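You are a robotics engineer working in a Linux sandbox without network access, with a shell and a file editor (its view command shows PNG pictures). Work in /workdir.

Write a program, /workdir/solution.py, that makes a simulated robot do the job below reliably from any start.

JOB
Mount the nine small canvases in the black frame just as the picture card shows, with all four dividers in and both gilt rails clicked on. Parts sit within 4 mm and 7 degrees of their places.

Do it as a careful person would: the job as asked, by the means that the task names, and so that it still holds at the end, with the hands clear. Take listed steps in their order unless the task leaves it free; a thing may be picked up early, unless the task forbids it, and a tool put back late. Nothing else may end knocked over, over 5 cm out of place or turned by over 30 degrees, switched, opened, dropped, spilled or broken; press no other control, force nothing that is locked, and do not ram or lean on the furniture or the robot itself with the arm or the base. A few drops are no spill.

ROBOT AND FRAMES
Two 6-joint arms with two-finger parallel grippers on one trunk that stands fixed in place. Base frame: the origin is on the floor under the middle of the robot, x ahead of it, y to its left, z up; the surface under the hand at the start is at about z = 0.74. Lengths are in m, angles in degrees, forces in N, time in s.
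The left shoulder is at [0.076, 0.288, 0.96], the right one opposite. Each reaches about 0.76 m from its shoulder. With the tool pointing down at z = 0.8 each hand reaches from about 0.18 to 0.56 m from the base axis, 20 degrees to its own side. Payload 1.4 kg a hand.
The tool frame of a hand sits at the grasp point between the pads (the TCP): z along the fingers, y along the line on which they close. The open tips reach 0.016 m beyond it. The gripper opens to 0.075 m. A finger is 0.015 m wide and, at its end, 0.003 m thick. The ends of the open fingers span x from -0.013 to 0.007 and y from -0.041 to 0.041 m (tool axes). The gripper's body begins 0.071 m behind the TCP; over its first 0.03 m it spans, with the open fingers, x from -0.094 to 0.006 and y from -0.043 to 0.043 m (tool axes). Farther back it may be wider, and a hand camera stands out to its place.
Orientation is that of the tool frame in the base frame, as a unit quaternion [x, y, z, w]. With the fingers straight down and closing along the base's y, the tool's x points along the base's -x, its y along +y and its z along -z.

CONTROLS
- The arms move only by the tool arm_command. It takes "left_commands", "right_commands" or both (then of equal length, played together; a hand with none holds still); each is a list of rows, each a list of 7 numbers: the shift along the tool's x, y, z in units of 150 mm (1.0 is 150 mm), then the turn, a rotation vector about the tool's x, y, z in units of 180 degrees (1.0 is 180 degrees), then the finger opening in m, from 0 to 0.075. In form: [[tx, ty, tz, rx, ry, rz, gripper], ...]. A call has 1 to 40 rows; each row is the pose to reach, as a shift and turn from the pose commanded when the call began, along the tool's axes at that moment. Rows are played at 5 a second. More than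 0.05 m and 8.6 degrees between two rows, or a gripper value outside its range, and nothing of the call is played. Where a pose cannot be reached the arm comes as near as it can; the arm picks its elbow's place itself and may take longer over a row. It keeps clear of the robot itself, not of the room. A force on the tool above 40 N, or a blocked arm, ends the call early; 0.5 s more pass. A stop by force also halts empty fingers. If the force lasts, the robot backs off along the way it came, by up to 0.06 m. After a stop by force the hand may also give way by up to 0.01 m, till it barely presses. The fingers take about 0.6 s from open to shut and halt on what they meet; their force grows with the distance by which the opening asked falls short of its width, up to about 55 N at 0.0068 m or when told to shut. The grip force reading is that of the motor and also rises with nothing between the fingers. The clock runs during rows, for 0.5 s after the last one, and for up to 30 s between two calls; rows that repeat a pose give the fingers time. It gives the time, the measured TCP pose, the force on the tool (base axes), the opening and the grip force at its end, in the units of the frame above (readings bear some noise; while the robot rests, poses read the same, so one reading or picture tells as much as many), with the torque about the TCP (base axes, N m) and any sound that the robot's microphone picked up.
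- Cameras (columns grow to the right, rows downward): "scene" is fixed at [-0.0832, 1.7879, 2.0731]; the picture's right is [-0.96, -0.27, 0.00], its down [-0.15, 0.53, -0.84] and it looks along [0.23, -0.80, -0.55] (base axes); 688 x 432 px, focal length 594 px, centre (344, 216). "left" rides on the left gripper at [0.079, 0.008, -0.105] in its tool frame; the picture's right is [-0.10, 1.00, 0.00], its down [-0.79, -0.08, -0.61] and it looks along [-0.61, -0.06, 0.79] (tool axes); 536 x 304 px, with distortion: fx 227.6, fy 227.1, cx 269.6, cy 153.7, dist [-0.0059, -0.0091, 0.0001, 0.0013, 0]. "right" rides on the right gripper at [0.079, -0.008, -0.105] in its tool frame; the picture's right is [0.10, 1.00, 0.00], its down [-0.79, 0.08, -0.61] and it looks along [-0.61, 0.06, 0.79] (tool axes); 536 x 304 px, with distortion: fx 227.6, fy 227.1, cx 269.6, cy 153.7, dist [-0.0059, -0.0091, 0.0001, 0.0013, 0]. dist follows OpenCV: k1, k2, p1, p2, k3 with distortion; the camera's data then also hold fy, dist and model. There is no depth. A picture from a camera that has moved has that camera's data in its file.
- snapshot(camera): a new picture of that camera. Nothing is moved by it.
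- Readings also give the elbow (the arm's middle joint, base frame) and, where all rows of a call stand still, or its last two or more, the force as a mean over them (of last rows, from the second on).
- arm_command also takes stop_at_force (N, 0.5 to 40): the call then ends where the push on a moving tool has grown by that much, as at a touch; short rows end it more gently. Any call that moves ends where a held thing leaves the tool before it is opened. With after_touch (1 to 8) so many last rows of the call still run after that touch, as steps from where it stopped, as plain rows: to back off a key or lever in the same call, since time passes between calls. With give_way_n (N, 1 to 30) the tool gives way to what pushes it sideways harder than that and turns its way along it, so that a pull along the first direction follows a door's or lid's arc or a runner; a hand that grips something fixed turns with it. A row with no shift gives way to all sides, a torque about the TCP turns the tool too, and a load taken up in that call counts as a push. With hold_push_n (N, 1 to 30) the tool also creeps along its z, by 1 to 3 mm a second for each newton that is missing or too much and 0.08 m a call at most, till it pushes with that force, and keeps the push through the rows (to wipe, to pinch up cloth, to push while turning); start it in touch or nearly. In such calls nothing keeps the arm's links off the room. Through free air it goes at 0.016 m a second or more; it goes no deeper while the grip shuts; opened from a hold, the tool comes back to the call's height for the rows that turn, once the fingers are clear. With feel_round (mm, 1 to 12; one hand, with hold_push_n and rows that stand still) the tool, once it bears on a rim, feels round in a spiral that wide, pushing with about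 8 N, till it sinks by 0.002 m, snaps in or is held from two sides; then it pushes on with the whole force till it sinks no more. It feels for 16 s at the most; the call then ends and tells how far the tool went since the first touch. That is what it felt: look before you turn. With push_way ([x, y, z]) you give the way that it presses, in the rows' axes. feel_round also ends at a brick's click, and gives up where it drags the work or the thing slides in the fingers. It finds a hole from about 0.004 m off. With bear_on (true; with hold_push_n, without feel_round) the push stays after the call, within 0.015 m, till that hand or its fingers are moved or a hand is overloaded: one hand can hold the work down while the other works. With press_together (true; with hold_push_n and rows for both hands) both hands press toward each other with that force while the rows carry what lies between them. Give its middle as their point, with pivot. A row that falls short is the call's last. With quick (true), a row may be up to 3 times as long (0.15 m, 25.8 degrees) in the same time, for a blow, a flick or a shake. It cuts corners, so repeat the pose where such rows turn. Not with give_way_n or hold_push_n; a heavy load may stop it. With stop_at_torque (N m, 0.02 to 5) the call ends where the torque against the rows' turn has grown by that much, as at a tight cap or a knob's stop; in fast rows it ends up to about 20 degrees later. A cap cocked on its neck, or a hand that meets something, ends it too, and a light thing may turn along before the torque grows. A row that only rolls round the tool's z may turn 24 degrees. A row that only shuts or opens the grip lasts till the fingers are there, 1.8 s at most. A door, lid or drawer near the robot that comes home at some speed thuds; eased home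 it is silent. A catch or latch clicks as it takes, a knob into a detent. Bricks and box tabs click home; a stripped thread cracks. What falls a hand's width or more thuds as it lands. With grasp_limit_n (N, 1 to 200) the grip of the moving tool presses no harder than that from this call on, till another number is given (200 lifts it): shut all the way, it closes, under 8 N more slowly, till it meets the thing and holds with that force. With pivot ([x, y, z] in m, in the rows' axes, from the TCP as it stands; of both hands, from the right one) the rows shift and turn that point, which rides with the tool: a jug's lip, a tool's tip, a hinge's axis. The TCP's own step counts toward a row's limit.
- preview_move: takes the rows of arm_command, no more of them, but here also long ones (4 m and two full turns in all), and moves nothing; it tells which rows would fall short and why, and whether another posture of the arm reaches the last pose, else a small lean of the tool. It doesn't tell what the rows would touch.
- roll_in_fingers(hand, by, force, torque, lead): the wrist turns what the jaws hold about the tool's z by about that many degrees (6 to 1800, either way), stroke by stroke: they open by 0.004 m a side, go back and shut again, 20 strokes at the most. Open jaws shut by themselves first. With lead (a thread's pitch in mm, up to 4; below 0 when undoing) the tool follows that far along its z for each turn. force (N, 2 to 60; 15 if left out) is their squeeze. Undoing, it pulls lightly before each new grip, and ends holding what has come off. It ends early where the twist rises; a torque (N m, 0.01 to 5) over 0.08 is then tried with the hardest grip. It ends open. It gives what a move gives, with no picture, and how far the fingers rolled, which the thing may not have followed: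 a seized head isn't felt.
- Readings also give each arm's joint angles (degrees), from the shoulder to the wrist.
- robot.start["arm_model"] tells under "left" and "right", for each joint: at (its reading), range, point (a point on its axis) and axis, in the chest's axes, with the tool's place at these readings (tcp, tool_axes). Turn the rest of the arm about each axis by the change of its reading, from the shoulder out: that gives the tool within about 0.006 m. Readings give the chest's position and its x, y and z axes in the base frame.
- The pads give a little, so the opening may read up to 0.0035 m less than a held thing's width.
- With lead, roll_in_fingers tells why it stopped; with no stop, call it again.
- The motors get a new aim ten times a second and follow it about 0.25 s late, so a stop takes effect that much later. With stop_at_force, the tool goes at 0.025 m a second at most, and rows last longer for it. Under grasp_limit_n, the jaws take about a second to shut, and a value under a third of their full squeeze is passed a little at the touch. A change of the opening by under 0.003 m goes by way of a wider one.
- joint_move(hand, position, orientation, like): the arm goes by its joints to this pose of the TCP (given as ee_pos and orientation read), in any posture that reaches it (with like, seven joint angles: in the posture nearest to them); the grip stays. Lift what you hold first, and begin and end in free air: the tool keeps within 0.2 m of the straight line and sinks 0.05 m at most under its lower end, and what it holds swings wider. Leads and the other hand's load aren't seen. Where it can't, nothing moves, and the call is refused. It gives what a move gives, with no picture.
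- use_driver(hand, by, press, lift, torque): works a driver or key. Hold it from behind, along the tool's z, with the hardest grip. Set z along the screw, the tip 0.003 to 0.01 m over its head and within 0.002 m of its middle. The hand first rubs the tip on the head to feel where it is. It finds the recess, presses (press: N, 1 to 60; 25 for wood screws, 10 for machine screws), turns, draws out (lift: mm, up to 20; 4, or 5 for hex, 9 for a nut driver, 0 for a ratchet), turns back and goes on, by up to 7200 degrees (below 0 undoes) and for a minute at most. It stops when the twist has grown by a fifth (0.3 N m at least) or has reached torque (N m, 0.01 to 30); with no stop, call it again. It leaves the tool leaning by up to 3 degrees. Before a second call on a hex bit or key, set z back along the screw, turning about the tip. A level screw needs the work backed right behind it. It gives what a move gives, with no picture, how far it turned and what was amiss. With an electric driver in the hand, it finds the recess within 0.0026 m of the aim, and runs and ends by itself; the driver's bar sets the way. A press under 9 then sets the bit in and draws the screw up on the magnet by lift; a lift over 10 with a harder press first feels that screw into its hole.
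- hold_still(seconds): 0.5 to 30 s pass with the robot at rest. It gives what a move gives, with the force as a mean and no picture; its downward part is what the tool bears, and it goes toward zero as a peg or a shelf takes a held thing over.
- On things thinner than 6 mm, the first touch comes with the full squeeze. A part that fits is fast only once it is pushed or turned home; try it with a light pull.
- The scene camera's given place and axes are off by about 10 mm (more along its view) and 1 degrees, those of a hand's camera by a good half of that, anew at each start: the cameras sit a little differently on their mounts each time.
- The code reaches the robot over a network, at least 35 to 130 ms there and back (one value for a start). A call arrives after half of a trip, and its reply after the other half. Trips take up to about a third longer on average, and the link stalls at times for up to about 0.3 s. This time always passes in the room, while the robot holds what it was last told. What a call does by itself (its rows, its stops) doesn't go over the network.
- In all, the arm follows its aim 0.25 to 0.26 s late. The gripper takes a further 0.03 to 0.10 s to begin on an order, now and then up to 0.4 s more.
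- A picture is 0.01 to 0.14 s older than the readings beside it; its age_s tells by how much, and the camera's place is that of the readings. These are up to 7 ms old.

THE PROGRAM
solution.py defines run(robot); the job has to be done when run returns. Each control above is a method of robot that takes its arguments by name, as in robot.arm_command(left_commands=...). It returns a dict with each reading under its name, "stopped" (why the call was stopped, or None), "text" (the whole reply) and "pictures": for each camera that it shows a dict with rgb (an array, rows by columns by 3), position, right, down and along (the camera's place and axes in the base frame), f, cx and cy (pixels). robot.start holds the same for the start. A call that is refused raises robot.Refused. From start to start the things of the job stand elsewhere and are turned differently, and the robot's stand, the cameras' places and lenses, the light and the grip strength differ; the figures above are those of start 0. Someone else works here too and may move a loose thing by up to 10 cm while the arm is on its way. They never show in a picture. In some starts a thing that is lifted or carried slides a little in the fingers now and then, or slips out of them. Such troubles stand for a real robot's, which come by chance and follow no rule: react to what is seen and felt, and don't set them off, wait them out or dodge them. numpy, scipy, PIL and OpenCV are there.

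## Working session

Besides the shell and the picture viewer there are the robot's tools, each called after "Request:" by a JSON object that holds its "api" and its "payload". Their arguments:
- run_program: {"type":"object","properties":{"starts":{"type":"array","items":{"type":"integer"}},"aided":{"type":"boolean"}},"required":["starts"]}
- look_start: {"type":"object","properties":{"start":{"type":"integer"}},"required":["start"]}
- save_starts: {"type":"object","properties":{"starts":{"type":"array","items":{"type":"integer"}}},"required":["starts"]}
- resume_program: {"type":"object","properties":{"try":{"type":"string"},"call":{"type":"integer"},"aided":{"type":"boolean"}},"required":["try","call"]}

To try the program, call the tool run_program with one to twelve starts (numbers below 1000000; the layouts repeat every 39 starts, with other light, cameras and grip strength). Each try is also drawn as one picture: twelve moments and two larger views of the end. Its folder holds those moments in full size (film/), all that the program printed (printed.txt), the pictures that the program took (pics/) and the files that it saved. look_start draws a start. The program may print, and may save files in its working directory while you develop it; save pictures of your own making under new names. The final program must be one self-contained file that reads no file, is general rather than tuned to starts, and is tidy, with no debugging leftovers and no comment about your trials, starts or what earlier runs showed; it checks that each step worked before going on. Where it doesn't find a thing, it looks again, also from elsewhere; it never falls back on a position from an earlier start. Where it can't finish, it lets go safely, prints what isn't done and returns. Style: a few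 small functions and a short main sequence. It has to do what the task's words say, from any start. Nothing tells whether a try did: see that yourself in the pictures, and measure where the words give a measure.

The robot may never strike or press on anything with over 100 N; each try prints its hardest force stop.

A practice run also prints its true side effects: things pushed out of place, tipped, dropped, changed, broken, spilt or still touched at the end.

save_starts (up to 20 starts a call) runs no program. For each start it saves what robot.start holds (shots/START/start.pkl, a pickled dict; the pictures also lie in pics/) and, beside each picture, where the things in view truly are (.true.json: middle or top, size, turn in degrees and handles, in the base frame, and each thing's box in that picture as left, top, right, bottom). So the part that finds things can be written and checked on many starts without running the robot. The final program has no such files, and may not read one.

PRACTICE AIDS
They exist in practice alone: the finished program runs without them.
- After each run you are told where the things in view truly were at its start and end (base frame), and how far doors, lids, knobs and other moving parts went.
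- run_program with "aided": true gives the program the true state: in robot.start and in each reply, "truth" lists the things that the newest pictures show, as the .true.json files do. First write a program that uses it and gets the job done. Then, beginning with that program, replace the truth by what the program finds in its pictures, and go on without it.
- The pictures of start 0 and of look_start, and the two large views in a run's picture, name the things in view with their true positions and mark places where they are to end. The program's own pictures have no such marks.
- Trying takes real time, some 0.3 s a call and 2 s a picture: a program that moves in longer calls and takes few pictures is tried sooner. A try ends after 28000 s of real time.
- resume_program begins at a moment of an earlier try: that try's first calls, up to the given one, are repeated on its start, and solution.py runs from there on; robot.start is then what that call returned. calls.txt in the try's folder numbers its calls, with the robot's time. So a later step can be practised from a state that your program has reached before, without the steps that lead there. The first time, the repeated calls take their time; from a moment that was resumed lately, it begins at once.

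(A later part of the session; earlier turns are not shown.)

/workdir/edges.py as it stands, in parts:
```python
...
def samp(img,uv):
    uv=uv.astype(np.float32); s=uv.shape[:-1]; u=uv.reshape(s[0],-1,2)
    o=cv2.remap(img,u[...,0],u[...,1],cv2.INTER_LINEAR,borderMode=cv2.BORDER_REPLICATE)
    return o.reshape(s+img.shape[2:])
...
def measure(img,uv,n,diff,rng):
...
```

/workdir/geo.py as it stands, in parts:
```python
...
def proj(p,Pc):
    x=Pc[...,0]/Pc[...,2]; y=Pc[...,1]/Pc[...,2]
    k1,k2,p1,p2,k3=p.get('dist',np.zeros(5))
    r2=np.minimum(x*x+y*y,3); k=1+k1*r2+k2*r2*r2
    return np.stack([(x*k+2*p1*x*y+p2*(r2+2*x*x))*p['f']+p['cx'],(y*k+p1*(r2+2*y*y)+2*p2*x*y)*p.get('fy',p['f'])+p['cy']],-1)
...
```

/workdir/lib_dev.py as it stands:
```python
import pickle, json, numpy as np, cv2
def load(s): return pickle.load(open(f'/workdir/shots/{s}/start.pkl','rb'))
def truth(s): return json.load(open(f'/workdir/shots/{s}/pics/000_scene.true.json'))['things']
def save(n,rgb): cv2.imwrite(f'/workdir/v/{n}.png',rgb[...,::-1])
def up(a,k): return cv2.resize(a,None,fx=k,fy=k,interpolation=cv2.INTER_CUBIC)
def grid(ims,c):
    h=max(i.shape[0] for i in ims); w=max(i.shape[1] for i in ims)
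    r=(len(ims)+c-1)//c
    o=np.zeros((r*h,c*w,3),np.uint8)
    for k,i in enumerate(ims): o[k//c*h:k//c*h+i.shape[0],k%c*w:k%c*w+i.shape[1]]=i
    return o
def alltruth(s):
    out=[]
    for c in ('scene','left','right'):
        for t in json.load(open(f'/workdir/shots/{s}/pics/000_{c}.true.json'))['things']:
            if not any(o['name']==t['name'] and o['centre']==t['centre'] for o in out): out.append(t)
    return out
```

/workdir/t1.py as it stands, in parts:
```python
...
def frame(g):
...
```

```bash
cd /workdir; cat > t7.py <<'E'
from lib_dev import *; from edges import *
np.set_printoptions(suppress=True,linewidth=200,precision=1)
X0={'left':mk(rot([-28.45,-31.37,91.75]),np.array([79.14,7.79,-104.88])/1000),'right':mk(rot([-30.56,-27.73,81.07]),np.array([79.32,-7.87,-105.08])/1000)}
Vx=np.array([(-48,0,-38),(-2,0,10),(4,1.3,16),(4,3.5,16),(5,8,-14),(5,23,-46),(5,26,-66)],float); V0=Vx.copy()
cnt=[14,3,2,14,12,6]; Wt=[]
for i,n in enumerate(cnt):
    for k in range(n): w=np.zeros(7); f=(k+.5)/n; w[i]=1-f; w[i+1]=f; Wt.append((w,i))
seg=np.array([i for w,i in Wt]); Wt=np.array([w for w,i in Wt])
def pts(Vx,gap):
    P=Wt@Vx/1000+[0,gap/2,0]; t=Vx[seg+1]-Vx[seg]; t/=np.linalg.norm(t,axis=1,keepdims=True)
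    return np.r_[P,P*[1,-1,1]],np.r_[t,-t*[1,-1,1]]
def geom(p,X,gap,Vx):
    P,t=pts(Vx,gap); uv=proj(p,app(inv(X),P)); d=proj(p,app(inv(X),P+1e-4*t))-uv; d/=np.linalg.norm(d,axis=1,keepdims=True)
    return uv,d[:,::-1]*[1,-1]
sets=[]
for s in range(39):
    for h in X0:
        S=load(s); sets.append(dict(s=s,h=h,v=[(S['pictures'][h],S[h+'_finger_gap'])]))
for s in (0,5,11,23,18,37):
    L=pickle.load(open(f'runs/005_start{s}/log.pkl','rb'))
    for h in X0:
        LL=[l for l in L if l['h']==h]
        [d for d in sets if d['s']==s and d['h']==h][0]['v']+=[(l['s']['pictures'][h],l['r'][h+'_finger_gap']) for l in (LL[0],LL[1],LL[-1])]
def mount(h,x): 
    return mk(rot(x[3:])@X0[h][:3,:3],X0[h][:3,3]+x[:3]/1000)
for d in sets:
    p,gap=d['v'][0]; g=np.log(cv2.GaussianBlur(p['rgb'].astype(np.float32).mean(2),(0,0),1.5)+10)
    uv,n=geom(p,X0[d['h']],gap,Vx); P,_=pts(Vx,gap); r=np.arange(-18,19,1.5)/1000; O=np.stack(np.meshgrid(r,r,r),-1).reshape(-1,3)
    uv=proj(p,app(inv(X0[d['h']]),P[None]-O[:,None])); sc=np.clip(samp(g,uv+2*n)-samp(g,uv-2*n),-.6,.6).mean(1)
    d['x']=np.r_[O[sc.argmax()]*1000,0,0,0]; d['sc']=sc.max()
print(np.array([d['sc'] for d in sets]).round(2).min())
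for it in range(10):
    H=np.eye(21)/5**2; b=(V0-Vx).ravel()/5**2; back=[]; rr=[]
    for d in sets:
        Js=[];As=[];rs=[];ws=[]
        for p,gap in d['v']:
            img=cv2.GaussianBlur(p['rgb'].astype(np.float32),(0,0),.7); X=mount(d['h'],d['x'])
            uv,n=geom(p,X,gap,Vx); off,st=measure(img,uv,n,np.ones((len(n),3)),4 if it<4 else 2)
            Js.append(np.array([np.sum((geom(p,mount(d['h'],d['x']+e*.01),gap,Vx)[0]-uv)*n,1)/.01 for e in np.eye(6)]).T)
            As.append(np.array([np.sum((geom(p,X,gap,Vx+e.reshape(7,3)*.01)[0]-uv)*n,1)/.01 for e in np.eye(21)]).T)
            rs.append(off); sc=2 if it<4 else .6; ws.append(np.minimum(st/40,1)**2/(1+(off/sc)**2)**2/.5**2); rr.append(np.where(st>30,off,np.nan))
        J,A,r,w=np.vstack(Js),np.vstack(As),np.concatenate(rs),np.concatenate(ws); W=np.diag(1/np.array([5,5,5,.5,.5,.5])**2)
        S=np.linalg.inv(J.T@(J*w[:,None])+W); Xc=A.T@(J*w[:,None]); bj=J.T@(w*r)-W@d['x']
        H+=A.T@(A*w[:,None])-Xc@S@Xc.T; b+=A.T@(w*r)-Xc@S@bj; back.append((S,bj,Xc))
    dv=np.linalg.solve(H,b); Vx=Vx+dv.reshape(7,3)
    for d,(S,bj,Xc) in zip(sets,back): d['x']=d['x']+S@(bj-Xc.T@dv)
print(Vx.round(1).tolist(),np.nanmedian(np.abs(rr))); print(np.nanmedian(rr,0)*10)
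x=np.array([d['x'] for d in sets]); print(x.mean(0),x.std(0)*10,np.abs(x).max(0))
for d in sets:
    if d['s'] in (0,23,18,11): print(d['s'],d['h'],d['x'])
ims=[]
for d in sets[:4]:
    p,gap=d['v'][0]; im=up((255*(p['rgb']/255.)**.6).astype(np.uint8),1.6)
    for u in geom(p,mount(d['h'],d['x']),gap,Vx)[0]: cv2.circle(im,tuple(np.round(((u+.5)*1.6-.5)*8).astype(int)),8,(255,0,0),-1,cv2.LINE_AA,3)
    ims.append(im[130:])
save('a',grid(ims,2))
E
time python3 t7.py
```

```text
0.4
[[-50.2, 2.3, -35.9], [-7.3, -0.2, 12.4], [4.9, 0.5, 15.9], [6.4, 2.6, 14.0], [6.1, 7.6, -12.4], [6.4, 23.0, -50.2], [11.7, 19.8, -60.9]] 0.11225253003332505
[-0.4 -0.5 -0.7 -0.5 -0.2  0.7  0.7  1.1  1.1  1.9  2.1 -0.4 -3.4 -5.6 -1.4  1.6 -0.4 -0.2 -0.1 -1.1  0.3  0.4  0.3  0.2  0.2  0.1 -0.1 -0.3 -0.3 -0.2 -0.3 -0.2  0.6  0.3 -0.  -0.2 -0.1  0.1  0.2
 -0.2  0.2  0.1  0.3  0.2 -0.8 -0.8  1.7  4.2  6.5  4.   0.8 -1.3 -0.8 -1.  -0.4  0.1  0.6  1.1  0.9  1.7  2.3  2.2  0.1 -2.8 -5.4 -1.2  1.7 -0.9 -0.1  0.4 -0.6  0.3  0.4  0.3  0.3  0.1 -0.   0.
 -0.1 -0.2 -0.2 -0.2 -0.1  0.7  0.1 -0.3 -0.2 -0.2 -0.1 -0.2 -0.2 -0.3 -0.4  0.1  0.4 -1.2 -1.1  1.1  3.1  4.2  1.6 -1.1]
[-0.1  0.4 -0.1 -0.1 -0.   0. ] [47.1 30.8 55.5  3.8  3.1  3.2] [13.9  6.7 15.5  1.   0.7  0.8]
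0 left [-11.    2.7  12.4  -0.2  -0.3   0.7]
0 right [ 4.2 -4.1 -2.6  0.2  0.  -0.3]
11 left [-1.1 -3.8 -0.8  0.5 -0.1 -0.8]
11 right [-4.5  0.4  2.6 -0.1  0.   0. ]
18 left [-6.6  3.2  4.5 -0.1  0.3 -0.2]
18 right [-1.1 -4.3  3.  -0.1  0.2 -0.4]
23 left [ 8.6  1.2 -5.2 -0.3  0.2  0.1]
23 right [ 2.1  3.3 -5.  -0.8 -0.4  0.3]
real	0m10.797s
user	0m10.128s
sys	0m1.216s
```

View /workdir/v/a.png

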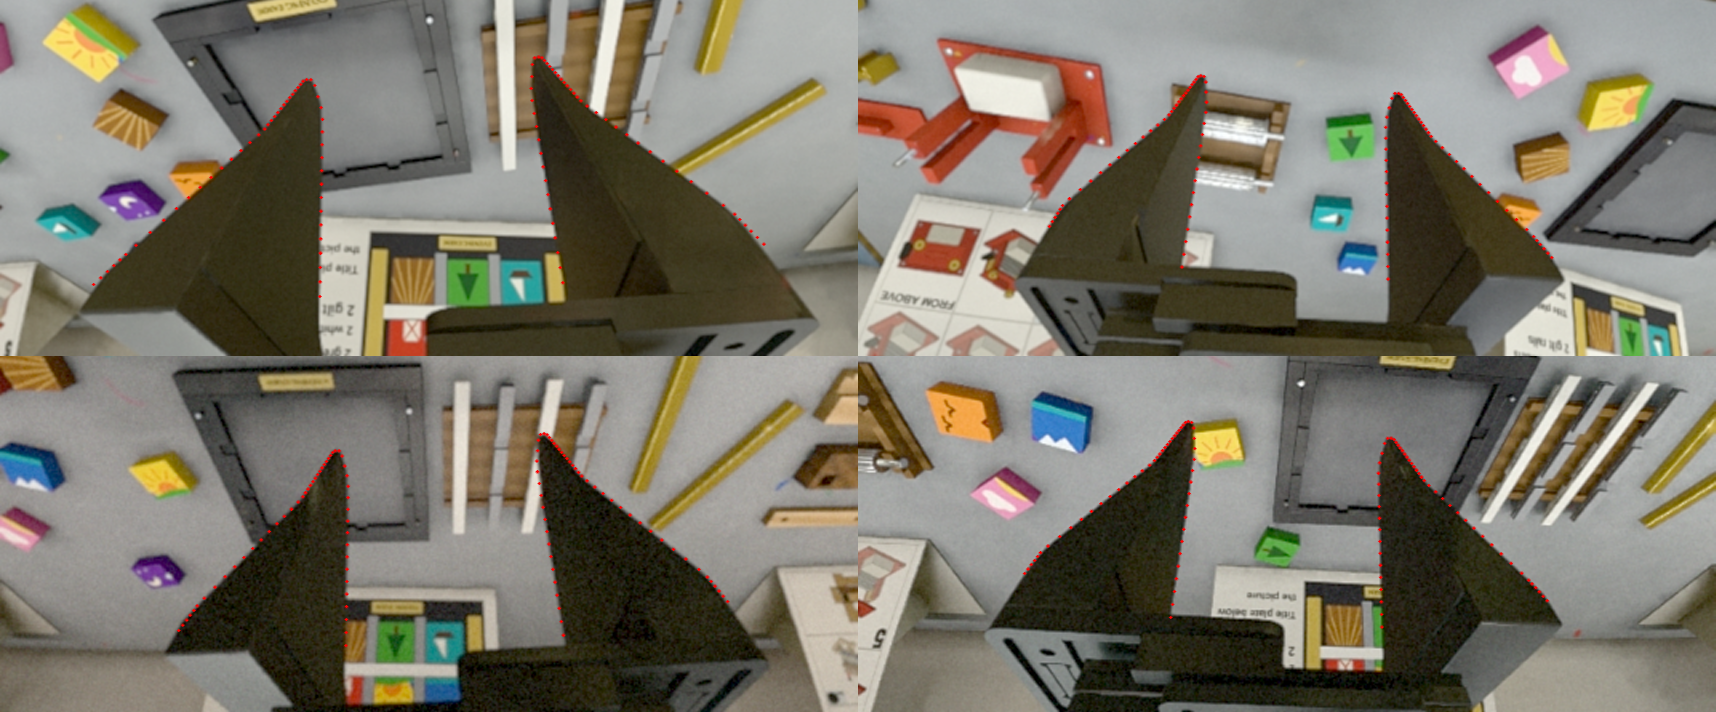

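```bash
cd /workdir; mkdir -p src; cat > src/10_base.py <<'E'
"""Mounts nine canvases, four dividers and two gilt rails in the black frame.

The hand cameras find every part by fitting a box model to its edges. Each part is lined up
with its place by sight while it is held, set down, and looked at again before the next one.
"""
import itertools

import cv2
import numpy as np
from scipy.optimize import least_squares
from scipy.spatial.transform import Rotation

BENCH = 0.74


class Trouble(Exception):
    """A step did not work."""


# ---------------------------------------------------------------- poses (4 x 4, metres, degrees)

def pose(rotation=np.eye(3), at=(0, 0, 0)):
    result = np.eye(4)
    result[:3, :3], result[:3, 3] = rotation, at
    return result


def shift(x, y, z):
    return pose(at=(x, y, z))


def turn(x, y, z):
    return pose(cv2.Rodrigues(np.radians([float(x), y, z]))[0])


def flat(x, y, z, yaw):
    return shift(x, y, z) @ turn(0, 0, yaw)


def inverse(T):
    return pose(T[:3, :3].T, -T[:3, :3].T @ T[:3, 3])


def apply(T, points):
    return points @ T[:3, :3].T + T[:3, 3]


def to_vector(T):
    return np.r_[T[:3, 3], Rotation.from_matrix(T[:3, :3]).as_rotvec(degrees=True)]


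def from_vector(v):
    return shift(*v[:3]) @ turn(*v[3:])


def yaw_of(T):
    return np.degrees(np.arctan2(T[1, 0] - T[0, 1], T[0, 0] + T[1, 1]))


def tilt_of(T):
    return np.degrees(np.arccos(np.clip(T[2, 2], -1, 1)))


def levelled(T, z):
    return flat(T[0, 3], T[1, 3], z, yaw_of(T))


def distance(A, B):
    return np.linalg.norm(A[:2, 3] - B[:2, 3])


def unit(v):
    return v / (np.linalg.norm(v, axis=-1, keepdims=True) + 1e-12)


def hand_at(x, y, z, yaw=0.0, lean=0.0):
    """The fingers point down and lean forward, the camera is behind them; yaw 0 faces ahead."""
    return flat(x, y, z, yaw) @ turn(0, 180 - lean, 0)


# ---------------------------------------------------------------- arm kinematics

SHOULDER_OUT, UPPER_ARM, FOREARM, WRIST = 0.02, 0.264, (0.245, 0.06), 0.074
TCP_FROM_WRIST = (0.044, 0.0, 0.1663)
LIMITS = np.array([[-120, 120], [-80, 112], [20, 170], [-82, 83], [-80, 80], [-112, 112]])


def forward(base, q):
    """The TCP's pose at the joint angles q: swing, shoulder, elbow, pitch, side, roll."""
    return (flat(*base, q[0]) @ shift(SHOULDER_OUT, 0, 0) @ turn(0, q[1], 0)
            @ shift(0, 0, UPPER_ARM) @ turn(0, q[2] - 90, 0) @ shift(FOREARM[0], 0, FOREARM[1])
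            @ turn(0, q[3] - 90, 0) @ shift(0, 0, -WRIST) @ turn(q[4], 0, 0) @ turn(0, 0, q[5])
            @ turn(0, 180, 0) @ shift(*TCP_FROM_WRIST))


def joints(base, T):
    """The joint angles for a pose or a stack of poses; the elbow reads -90 beyond reach."""
    x_axis, z_axis = T[..., :3, 0], T[..., :3, 2]
    wrist = T[..., :3, 3] - T[..., :3, :3] @ TCP_FROM_WRIST - base
    swing = np.arctan2(wrist[..., 1], wrist[..., 0])
    c, s = np.cos(swing), np.sin(swing)
    side = np.arcsin(np.clip(c * z_axis[..., 1] - s * z_axis[..., 0], -1, 1))
    lean = np.arctan2(c * z_axis[..., 0] + s * z_axis[..., 1], -z_axis[..., 2])
    ahead = np.stack([c * np.cos(lean), s * np.cos(lean), np.sin(lean)], -1)
    roll = np.arctan2(-np.sum(x_axis * np.cross(ahead, z_axis), -1), -np.sum(x_axis * ahead, -1))
    out = np.hypot(wrist[..., 0], wrist[..., 1]) - SHOULDER_OUT - WRIST * np.sin(lean)
    up = wrist[..., 2] + WRIST * np.cos(lean)
    length = np.hypot(*FOREARM)
    cosine = (out ** 2 + up ** 2 - UPPER_ARM ** 2 - length ** 2) / (2 * UPPER_ARM * length)
    bend = np.arccos(np.clip(cosine, -1, 1))
    shoulder = np.arctan2(out, up) - np.arctan2(length * np.sin(bend),
                                                UPPER_ARM + length * np.cos(bend))
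    elbow = np.where(cosine > 1, -np.pi / 2, bend + np.arctan2(FOREARM[1], FOREARM[0]))
    pitch = np.pi - lean - shoulder - elbow
    return np.degrees(np.stack([swing, shoulder, elbow, pitch, side, roll], -1))


def margin(base, T):
    """Degrees that are left to the nearest joint limit; below zero out of reach."""
    q = joints(base, T)
    return np.minimum(q - LIMITS[:, 0], LIMITS[:, 1] - q).min(-1)


E
python3 - <<'E'
import sys; sys.path.insert(0,'/workdir')
exec(open('/workdir/src/10_base.py').read())
import pickle
L=pickle.load(open('/workdir/runs/005_start23/log.pkl','rb'))
for l in L[7:14]+L[24:30]:
    h=l['h']; r=l['r']; T=pose(Rotation.from_quat(r[h+'_orientation']).as_matrix(),r[h+'_ee_pos']); b=np.array([.06,.3 if h=='left' else -.3,.9601])
    q=joints(b,T); print(h,q.round(1),r[h+'_joint angles'],np.abs(to_vector(inverse(forward(b,q))@T)).max().round(6))
E
```

```text
right [ 2.210e+01  2.850e+01  1.158e+02  3.620e+01 -1.000e-01 -2.200e+01] [22.1, 28.4, 0.0, 115.9, 36.2, 90.1, 22.0] 0.0
right [ 32.   35.7 102.2  25.3 -10.2 -30.2] [32.0, 35.6, 0.0, 102.3, 25.2, 100.1, 30.3] 0.0
right [ 46.   17.  133.2   7.1 -22.1 -41.3] [46.0, 17.0, 0.0, 133.2, 7.2, 112.0, 41.2] 0.0
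right [2.900e+01 3.080e+01 1.051e+02 4.320e+01 1.000e-01 6.090e+01] [29.0, 30.8, 0.0, 105.0, 43.3, 89.8, -60.8] 0.0
right [ 32.   22.6 105.4  51.5   0.3  97.4] [32.1, 22.6, 0.0, 105.4, 51.5, 89.8, -97.4] 0.0
right [38.3 41.2 92.2 46.   0.3 51.7] [38.3, 41.2, 0.0, 92.1, 46.1, 89.7, -51.7] 0.0
right [ 2.850e+01  2.720e+01  1.113e+02  4.100e+01 -1.000e-01  1.670e+01] [28.5, 27.3, 0.0, 111.2, 41.1, 90.0, -16.7] 0.0
left [-54.   78.8  20.3  79.9  -0.1  54. ] [54.0, 79.1, 0.0, 19.5, 80.4, 90.0, 54.0] 0.0
left [-48.7  61.4  55.8  50.7  14.9  47.2] [48.7, 61.4, 0.0, 55.7, 50.8, 104.9, 47.1] 0.0
left [-61.9  41.8  91.5  30.6  27.7  57.5] [61.9, 41.8, 0.0, 91.5, 30.6, 117.7, 57.5] 0.0
left [-47.   53.2  64.7  61.1   0.3 -42.8] [47.0, 53.2, 0.0, 64.8, 61.1, 90.3, -42.8] 0.0
left [-50.1  48.2  63.9  67.7   0.3 -79.4] [50.1, 48.1, 0.0, 64.0, 67.6, 90.3, -79.4] 0.0
left [-52.4  79.4  16.4  83.5   0.2 -41.9] [52.4, 79.2, 0.0, 16.7, 83.3, 90.3, -41.9] 0.0
```

```bash
cd /workdir && ls -la . src runs v 2>/dev/null | head -150 && cat src/10_base.py
```

```text
.:
total 53964
drwxr-xr-x  9 agent agent     4096 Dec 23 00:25 .
drwxr-xr-x 22 root  root      4096 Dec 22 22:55 ..
-rw-r--r--  1 agent agent 55168580 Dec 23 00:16 V.pkl
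drwxr-xr-x  2 agent agent     4096 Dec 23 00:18 __pycache__
-rw-r--r--  1 agent agent     4847 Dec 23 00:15 edges.py
-rw-r--r--  1 agent agent     1530 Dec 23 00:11 geo.py
-rw-r--r--  1 agent agent      677 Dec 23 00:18 kin.py
-rw-r--r--  1 agent agent      870 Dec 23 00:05 lib_dev.py
drwxr-xr-x  2 agent agent     4096 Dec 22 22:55 pics
drwxr-xr-x 13 agent agent     4096 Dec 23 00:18 runs
drwxr-xr-x 41 agent agent     4096 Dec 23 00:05 shots
-rw-r--r--  1 agent agent     1859 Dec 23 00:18 solution.py
drwxr-xr-x  2 agent agent     4096 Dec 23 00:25 src
drwxr-xr-x  3 agent agent     4096 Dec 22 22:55 start0
-rw-r--r--  1 agent agent     1816 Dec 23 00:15 t1.py
-rw-r--r--  1 agent agent     2919 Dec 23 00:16 t2.py
-rw-r--r--  1 agent agent     1763 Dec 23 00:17 t3.py
-rw-r--r--  1 agent agent     1827 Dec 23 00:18 t4.py
-rw-r--r--  1 agent agent      558 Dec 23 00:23 t5.py
-rw-r--r--  1 agent agent      996 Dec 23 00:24 t6.py
-rw-r--r--  1 agent agent     3579 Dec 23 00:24 t7.py
drwxr-xr-x  2 agent agent     4096 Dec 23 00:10 v

runs:
total 52
drwxr-xr-x 13 agent agent 4096 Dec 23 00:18 .
drwxr-xr-x  9 agent agent 4096 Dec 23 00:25 ..
drwxr-xr-x  3 agent agent 4096 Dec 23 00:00 002_start1
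drwxr-xr-x  4 agent agent 4096 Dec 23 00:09 004_start1
drwxr-xr-x  4 agent agent 4096 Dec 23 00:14 005_start0
drwxr-xr-x  4 agent agent 4096 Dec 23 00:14 005_start11
drwxr-xr-x  4 agent agent 4096 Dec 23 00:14 005_start18
drwxr-xr-x  4 agent agent 4096 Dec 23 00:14 005_start23
drwxr-xr-x  4 agent agent 4096 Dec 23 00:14 005_start37
drwxr-xr-x  4 agent agent 4096 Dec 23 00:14 005_start5
drwxr-xr-x  4 agent agent 4096 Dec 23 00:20 006_start11
drwxr-xr-x  4 agent agent 4096 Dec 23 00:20 006_start23
drwxr-xr-x  4 agent agent 4096 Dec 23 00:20 006_start37

src:
total 12
drwxr-xr-x 2 agent agent 4096 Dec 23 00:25 .
drwxr-xr-x 9 agent agent 4096 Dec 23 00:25 ..
-rw-r--r-- 1 agent agent 4061 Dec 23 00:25 10_base.py

v:
total 11096
drwxr-xr-x 2 agent agent    4096 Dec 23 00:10 .
drwxr-xr-x 9 agent agent    4096 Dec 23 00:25 ..
-rw-r--r-- 1 agent agent 1779147 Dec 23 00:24 a.png
-rw-r--r-- 1 agent agent 3722731 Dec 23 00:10 b.png
-rw-r--r-- 1 agent agent 5845711 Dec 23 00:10 c.png
"""Mounts nine canvases, four dividers and two gilt rails in the black frame.

The hand cameras find every part by fitting a box model to its edges. Each part is lined up
with its place by sight while it is held, set down, and looked at again before the next one.
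"""
import itertools

import cv2
import numpy as np
from scipy.optimize import least_squares
from scipy.spatial.transform import Rotation

BENCH = 0.74


class Trouble(Exception):
    """A step did not work."""


# ---------------------------------------------------------------- poses (4 x 4, metres, degrees)

def pose(rotation=np.eye(3), at=(0, 0, 0)):
    result = np.eye(4)
    result[:3, :3], result[:3, 3] = rotation, at
    return result


def shift(x, y, z):
    return pose(at=(x, y, z))


def turn(x, y, z):
    return pose(cv2.Rodrigues(np.radians([float(x), y, z]))[0])


def flat(x, y, z, yaw):
    return shift(x, y, z) @ turn(0, 0, yaw)


def inverse(T):
    return pose(T[:3, :3].T, -T[:3, :3].T @ T[:3, 3])


def apply(T, points):
    return points @ T[:3, :3].T + T[:3, 3]


def to_vector(T):
    return np.r_[T[:3, 3], Rotation.from_matrix(T[:3, :3]).as_rotvec(degrees=True)]


def from_vector(v):
    return shift(*v[:3]) @ turn(*v[3:])


def yaw_of(T):
    return np.degrees(np.arctan2(T[1, 0] - T[0, 1], T[0, 0] + T[1, 1]))


def tilt_of(T):
    return np.degrees(np.arccos(np.clip(T[2, 2], -1, 1)))


def levelled(T, z):
    return flat(T[0, 3], T[1, 3], z, yaw_of(T))


def distance(A, B):
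    return np.linalg.norm(A[:2, 3] - B[:2, 3])


def unit(v):
    return v / (np.linalg.norm(v, axis=-1, keepdims=True) + 1e-12)


def hand_at(x, y, z, yaw=0.0, lean=0.0):
    """The fingers point down and lean forward, the camera is behind them; yaw 0 faces ahead."""
    return flat(x, y, z, yaw) @ turn(0, 180 - lean, 0)


# ---------------------------------------------------------------- arm kinematics

SHOULDER_OUT, UPPER_ARM, FOREARM, WRIST = 0.02, 0.264, (0.245, 0.06), 0.074
TCP_FROM_WRIST = (0.044, 0.0, 0.1663)
LIMITS = np.array([[-120, 120], [-80, 112], [20, 170], [-82, 83], [-80, 80], [-112, 112]])


def forward(base, q):
    """The TCP's pose at the joint angles q: swing, shoulder, elbow, pitch, side, roll."""
    return (flat(*base, q[0]) @ shift(SHOULDER_OUT, 0, 0) @ turn(0, q[1], 0)
            @ shift(0, 0, UPPER_ARM) @ turn(0, q[2] - 90, 0) @ shift(FOREARM[0], 0, FOREARM[1])
            @ turn(0, q[3] - 90, 0) @ shift(0, 0, -WRIST) @ turn(q[4], 0, 0) @ turn(0, 0, q[5])
            @ turn(0, 180, 0) @ shift(*TCP_FROM_WRIST))


def joints(base, T):
    """The joint angles for a pose or a stack of poses; the elbow reads -90 beyond reach."""
    x_axis, z_axis = T[..., :3, 0], T[..., :3, 2]
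    wrist = T[..., :3, 3] - T[..., :3, :3] @ TCP_FROM_WRIST - base
    swing = np.arctan2(wrist[..., 1], wrist[..., 0])
    c, s = np.cos(swing), np.sin(swing)
    side = np.arcsin(np.clip(c * z_axis[..., 1] - s * z_axis[..., 0], -1, 1))
    lean = np.arctan2(c * z_axis[..., 0] + s * z_axis[..., 1], -z_axis[..., 2])
    ahead = np.stack([c * np.cos(lean), s * np.cos(lean), np.sin(lean)], -1)
    roll = np.arctan2(-np.sum(x_axis * np.cross(ahead, z_axis), -1), -np.sum(x_axis * ahead, -1))
    out = np.hypot(wrist[..., 0], wrist[..., 1]) - SHOULDER_OUT - WRIST * np.sin(lean)
    up = wrist[..., 2] + WRIST * np.cos(lean)
    length = np.hypot(*FOREARM)
    cosine = (out ** 2 + up ** 2 - UPPER_ARM ** 2 - length ** 2) / (2 * UPPER_ARM * length)
    bend = np.arccos(np.clip(cosine, -1, 1))
    shoulder = np.arctan2(out, up) - np.arctan2(length * np.sin(bend),
                                                UPPER_ARM + length * np.cos(bend))
    elbow = np.where(cosine > 1, -np.pi / 2, bend + np.arctan2(FOREARM[1], FOREARM[0]))
    pitch = np.pi - lean - shoulder - elbow
    return np.degrees(np.stack([swing, shoulder, elbow, pitch, side, roll], -1))


def margin(base, T):
    """Degrees that are left to the nearest joint limit; below zero out of reach."""
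    q = joints(base, T)
    return np.minimum(q - LIMITS[:, 0], LIMITS[:, 1] - q).min(-1)
```

```bash
cd /workdir && cat edges.py t1.py lib_dev.py geo.py
```

```text
import numpy as np, cv2, itertools
from geo import *
def hit(boxes,O,D):
    iD=(1/np.where(np.abs(D)<1e-9,1e-9,D)).astype(np.float32)
    B=(boxes-O).astype(np.float32)
    a=B[None,:,0]*iD[:,None]; b=B[None,:,1]*iD[:,None]
    lo=np.minimum(a,b); tn=lo.max(2); tf=np.maximum(a,b).min(2)
    t=np.where((tn<=tf)&(tn>0),tn,np.inf); i=t.argmin(1); k=np.arange(len(D))
    return t[k,i],i,lo[k,i].argmax(1)
def samp(img,uv):
    uv=uv.astype(np.float32); s=uv.shape[:-1]; u=uv.reshape(s[0],-1,2)
    o=cv2.remap(img,u[...,0],u[...,1],cv2.INTER_LINEAR,borderMode=cv2.BORDER_REPLICATE)
    return o.reshape(s+img.shape[2:])
class Model:
    def __init__(s,items,step=0.004):
        s.boxes=np.array([np.sort(np.reshape(b,(3,2)),1).T for b,c in items])/1000
        s.col=np.array([c for b,c in items],float)
        idx=[];fr=[];ax=[]
        for i,(lo,hi) in enumerate(s.boxes):
            for a in range(3):
                n=int((hi-lo)[a]/step+0.5)
                for u,v in itertools.product((0,1),(0,1)):
                    for k in range(n):
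                        f=np.roll([(k+.5)/n,u,v],a); idx.append(i); fr.append(f); ax.append(a)
        idx,fr,ax=np.array(idx),np.array(fr),np.array(ax)
        P=s.boxes[idx,0]+fr*(s.boxes[idx,1]-s.boxes[idx,0])
        e=np.eye(3); occ=[]
        for u,v in ((1,1),(1,-1),(-1,-1),(-1,1)):
            Q=P+2e-5*(u*e[(ax+1)%3]+v*e[(ax+2)%3])
            occ.append(((Q[:,None]>s.boxes[None,:,0])&(Q[:,None]<s.boxes[None,:,1])).all(2).any(1))
        keep=np.sum(occ,0)%2==1
        s.idx,s.fr,s.P,s.tan=idx[keep],fr[keep],P[keep],e[ax[keep]]
TABLE=np.array([130.,132,135])
def cast(scene,D):
    """scene: [(model, pose in camera)]"""
    tb=np.full(len(D),np.inf); col=np.tile(TABLE,(len(D),1))
    for m,T in scene:
        t,i,a=hit(m.boxes,inv(T)[:3,3],D@T[:3,:3]); k=t<tb
        tb[k]=t[k]; col[k]=(m.col[i]*np.where(a==2,1,np.where(m.col[i].max(1)<70,0.25,0.55))[:,None])[k]
    return tb,col
def visible(p,m,T,scene,mask=None):
    Pc=app(T,m.P); uv=proj(p,Pc); h,w=p['rgb'].shape[:2]
    k=np.flatnonzero((Pc[:,2]>0.03)&(uv[:,0]>3)&(uv[:,0]<w-4)&(uv[:,1]>3)&(uv[:,1]<h-4))
    if mask is not None: k=k[mask[uv[k,1].astype(int),uv[k,0].astype(int)]==0]
    if len(k)==0: return k,np.zeros((0,2)),np.zeros((0,3))
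    k=k[cast(scene,Pc[k])[0]>0.998]
    if len(k)==0: return k,np.zeros((0,2)),np.zeros((0,3))
    t=proj(p,Pc[k]+1e-4*m.tan[k]@T[:3,:3].T)-uv[k]; t/=np.linalg.norm(t,axis=1,keepdims=True)+1e-12
    n=t[:,::-1]*[1,-1]; d=Pc[k]/Pc[k,2:]; o=np.c_[n,np.zeros(len(k))]/p['f']
    c=[cast(scene,d+s*o)[1] for s in (-2,-0.3,0.3,2)]
    diff=c[2]-c[1]; g=(np.linalg.norm(diff,axis=1)>20)&(np.abs(c[0]-c[1]).max(1)<0.35*np.abs(diff).max(1))&(np.abs(c[3]-c[2]).max(1)<0.35*np.abs(diff).max(1))
    return k[g],n[g],diff[g]
def measure(img,uv,n,diff,rng):
    s=np.arange(-rng-1.5,rng+1.6,0.5); t=n[:,::-1]*[1,-1]
    prof=sum(samp(img,uv[:,None]+s[None,:,None]*n[:,None]+a*t[:,None]) for a in (-1.5,0,1.5))/3
    prof=np.einsum('nsc,nc->ns',prof,diff/np.linalg.norm(diff,axis=1,keepdims=True))
    g=prof[:,4:]-prof[:,:-4]; s=s[2:-2]
    pk=(g[:,1:-1]>=g[:,:-2])&(g[:,1:-1]>g[:,2:])
    j=(np.where(pk,np.sqrt(np.maximum(g[:,1:-1],0)),0)*np.exp(-0.5*(s[1:-1]/rng)**2)).argmax(1)+1; k=np.arange(len(j))
    a,b,c=g[k,j-1],g[k,j],g[k,j+1]
    off=s[j]+0.25*(a-c)/np.minimum(a-2*b+c,-1e-6)*pk[k,j-1]
    return off,np.where(pk[k,j-1],np.maximum(b,0),0)
def fit(p,m,T0,sig,others=(),mask=None,ranges=(16,10,6,4,3,2),T=None):
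    T=T0.copy() if T is None else T.copy(); img0=p['rgb'].astype(np.float32)
    W=np.diag(1/np.r_[sig[:3],np.radians(sig[3:])]**2)
    for rng in ranges:
        img=cv2.GaussianBlur(img0,(0,0),0.7 if rng<8 else 1.3)
        k,n,diff=visible(p,m,T,[(m,T)]+list(others),mask)
        if len(k)<6: return T,0,None
        uv=proj(p,app(T,m.P[k])); off,st=measure(img,uv,n,diff,rng); tgt=uv+off[:,None]*n
        w0=np.minimum(st/25,1)**2
        for it in range(5):
            Pc=app(T,m.P[k]); r=np.sum((tgt-proj(p,Pc))*n,1)
            g=p['f']*np.c_[n,-np.sum(n*Pc[:,:2],1)/Pc[:,2]]/Pc[:,2:]@T[:3,:3]
            J=np.c_[g,np.cross(m.P[k],g)]
            sc=max(rng/(2+it),0.5); w=w0/(1+(r/sc)**2)**2/sc**2
            E=inv(T)@T0; e=np.r_[E[:3,3],np.radians(rotvec(E))]
            H=J.T@(J*w[:,None])+W; d=np.linalg.solve(H,J.T@(w*r)+W@e)
            T=T@mk(rot(np.degrees(d[3:])),d[:3])
    return T,np.mean(w0*(np.abs(r)<1)),dict(k=k,n=n,tgt=tgt,r=r,w0=w0,H=H)
def draw(p,m,T,info,K=2,gam=0.6):
    im=cv2.resize((255*(p['rgb']/255.)**gam).astype(np.uint8),None,fx=K,fy=K,interpolation=cv2.INTER_CUBIC)
    if info:
        uv=proj(p,app(T,m.P[info['k']]))
        for u,r,w in zip(uv,info['r'],info['w0']):
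            cv2.circle(im,tuple(np.round(((u+.5)*K-.5)*8).astype(int)),8,(0,255,0) if abs(r)<1 and w>.2 else (255,0,0),-1,cv2.LINE_AA,3)
    return im
from lib_dev import *; from edges import *
BLACK=(50,50,54);FLOOR=(90,90,94);GOLD=(200,175,90)
def frame(g):
    it=[]
    o,i,h,fl=122,g['i'],g['h'],g['fl']
    it.append(((-i,i,-g['iy'],g['iy'],0,fl),FLOOR))
    for s in (1,-1):
        it.append(((-o,o,s*g['ey'],s*o,0,h),BLACK)); it.append(((s*g['ex'],s*o,-g['ey'],g['ey'],0,h),BLACK))
        it.append(((-g['ex'],g['ex'],s*g['iy'],s*g['ey'],0,g['sy']),BLACK)); it.append(((s*i,s*g['ex'],-g['iy'],g['iy'],0,g['sx']),BLACK))
        for a,b in ((-g['ex'],-g['p']-g['w']),(-g['p']+g['w'],g['p']-g['w']),(g['p']+g['w'],g['ex'])):
            it.append(((a,b,s*g['iy'],s*g['ey'],g['sy'],h),BLACK))
        for a,b in ((-g['iy'],-g['q']-g['v']),(-g['q']+g['v'],g['q']-g['v']),(g['q']+g['v'],g['iy'])):
            it.append(((s*i,s*g['ex'],a,b,g['sx'],h),BLACK))
    it.append(((-g['tw'],g['tw'],-g['t0'],-g['t1'],h,h+0.3),GOLD))
    return it
G=dict(i=90,iy=90,h=15,fl=4,ex=105,ey=99,sx=8,sy=6,p=33,w=8,q=33,v=8,tw=35,t0=119,t1=103)
def fmask(p,gap):
    m=np.zeros((304,536),np.uint8); e=gap*900
    cv2.fillPoly(m,[np.int32([[250-e,105],[285+e,105],[365+e,215],[400+e,304],[110-e,304],[175-e,215]])],1); m[240:]=1
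    return m
if __name__=='__main__':
    L=pickle.load(open('runs/005_start23/log.pkl','rb')); m=Model(frame(G)); ims=[]
    for i in (3,4,5,10,12,9):
        l=L[i]; p=l['s']['pictures'][l['h']]; F=flat(*l['F']['centre'][:2],0.74,l['F']['yaw']); T0=inv(campose(p))@F
        best=max((fit(p,m,T0,np.array([.03,.03,.03,8,8,8]),mask=fmask(p,0),ranges=(25,20,16,10,6,4,3,2),T=T0@flat(0,0,0,a)) for a in (-5,0,5)),key=lambda x:x[1])
        T,q,info=best; E=inv(toolpose(l['r'],l['h']))@F@inv(T)@inv(campose(p))@toolpose(l['r'],l['h'])
        print(i,q,E[:3,3].round(4),rotvec(E).round(1)); ims.append(draw(p,m,T,info,1.7))
    save('a',grid(ims,2))
import pickle, json, numpy as np, cv2
def load(s): return pickle.load(open(f'/workdir/shots/{s}/start.pkl','rb'))
def truth(s): return json.load(open(f'/workdir/shots/{s}/pics/000_scene.true.json'))['things']
def save(n,rgb): cv2.imwrite(f'/workdir/v/{n}.png',rgb[...,::-1])
def up(a,k): return cv2.resize(a,None,fx=k,fy=k,interpolation=cv2.INTER_CUBIC)
def grid(ims,c):
    h=max(i.shape[0] for i in ims); w=max(i.shape[1] for i in ims)
    r=(len(ims)+c-1)//c
    o=np.zeros((r*h,c*w,3),np.uint8)
    for k,i in enumerate(ims): o[k//c*h:k//c*h+i.shape[0],k%c*w:k%c*w+i.shape[1]]=i
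    return o
def alltruth(s):
    out=[]
    for c in ('scene','left','right'):
        for t in json.load(open(f'/workdir/shots/{s}/pics/000_{c}.true.json'))['things']:
            if not any(o['name']==t['name'] and o['centre']==t['centre'] for o in out): out.append(t)
    return out
import numpy as np, cv2
from scipy.spatial.transform import Rotation as Ro
def mk(R=np.eye(3),p=(0,0,0)):
    T=np.eye(4); T[:3,:3]=R; T[:3,3]=p; return T
def inv(T): return mk(T[:3,:3].T,-T[:3,:3].T@T[:3,3])
def rot(v): return cv2.Rodrigues(np.radians(np.asarray(v,float)))[0]
def rotvec(T): return Ro.from_matrix(T[:3,:3]).as_rotvec(degrees=True)
def flat(x,y,z,yaw): return mk(rot([0,0,yaw]),(x,y,z))
def app(T,P): return P@T[:3,:3].T+T[:3,3]
def campose(p): 
    R=np.c_[p['right'],p['down'],p['along']]
    return mk(Ro.from_matrix(R).as_matrix(),p['position'])
def toolpose(r,h): return mk(Ro.from_quat(r[h+'_orientation']).as_matrix(),r[h+'_ee_pos'])
def Kof(p): return np.array([[p['f'],0,p['cx']],[0,p.get('fy',p['f']),p['cy']],[0,0,1]])
def proj(p,Pc):
    x=Pc[...,0]/Pc[...,2]; y=Pc[...,1]/Pc[...,2]
    k1,k2,p1,p2,k3=p.get('dist',np.zeros(5))
    r2=np.minimum(x*x+y*y,3); k=1+k1*r2+k2*r2*r2
    return np.stack([(x*k+2*p1*x*y+p2*(r2+2*x*x))*p['f']+p['cx'],(y*k+p1*(r2+2*y*y)+2*p2*x*y)*p.get('fy',p['f'])+p['cy']],-1)
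def rays(p,uv):
    n=cv2.undistortPoints(np.asarray(uv,float).reshape(-1,1,2),Kof(p),np.asarray(p.get('dist',np.zeros(5)),float)).reshape(-1,2)
    return np.c_[n,np.ones(len(n))]
def rectify(p,C,z,x0,x1,y0,y1,res,img=None):
    X,Y=np.meshgrid(np.arange(x0,x1,res),np.arange(y1,y0,-res))
    Pc=app(inv(C),np.stack([X,Y,np.full_like(X,z)],-1))
    uv=proj(p,Pc).astype(np.float32); uv[Pc[...,2]<0.02]=-10
    return cv2.remap(p['rgb'] if img is None else img,uv[...,0],uv[...,1],cv2.INTER_CUBIC)
```

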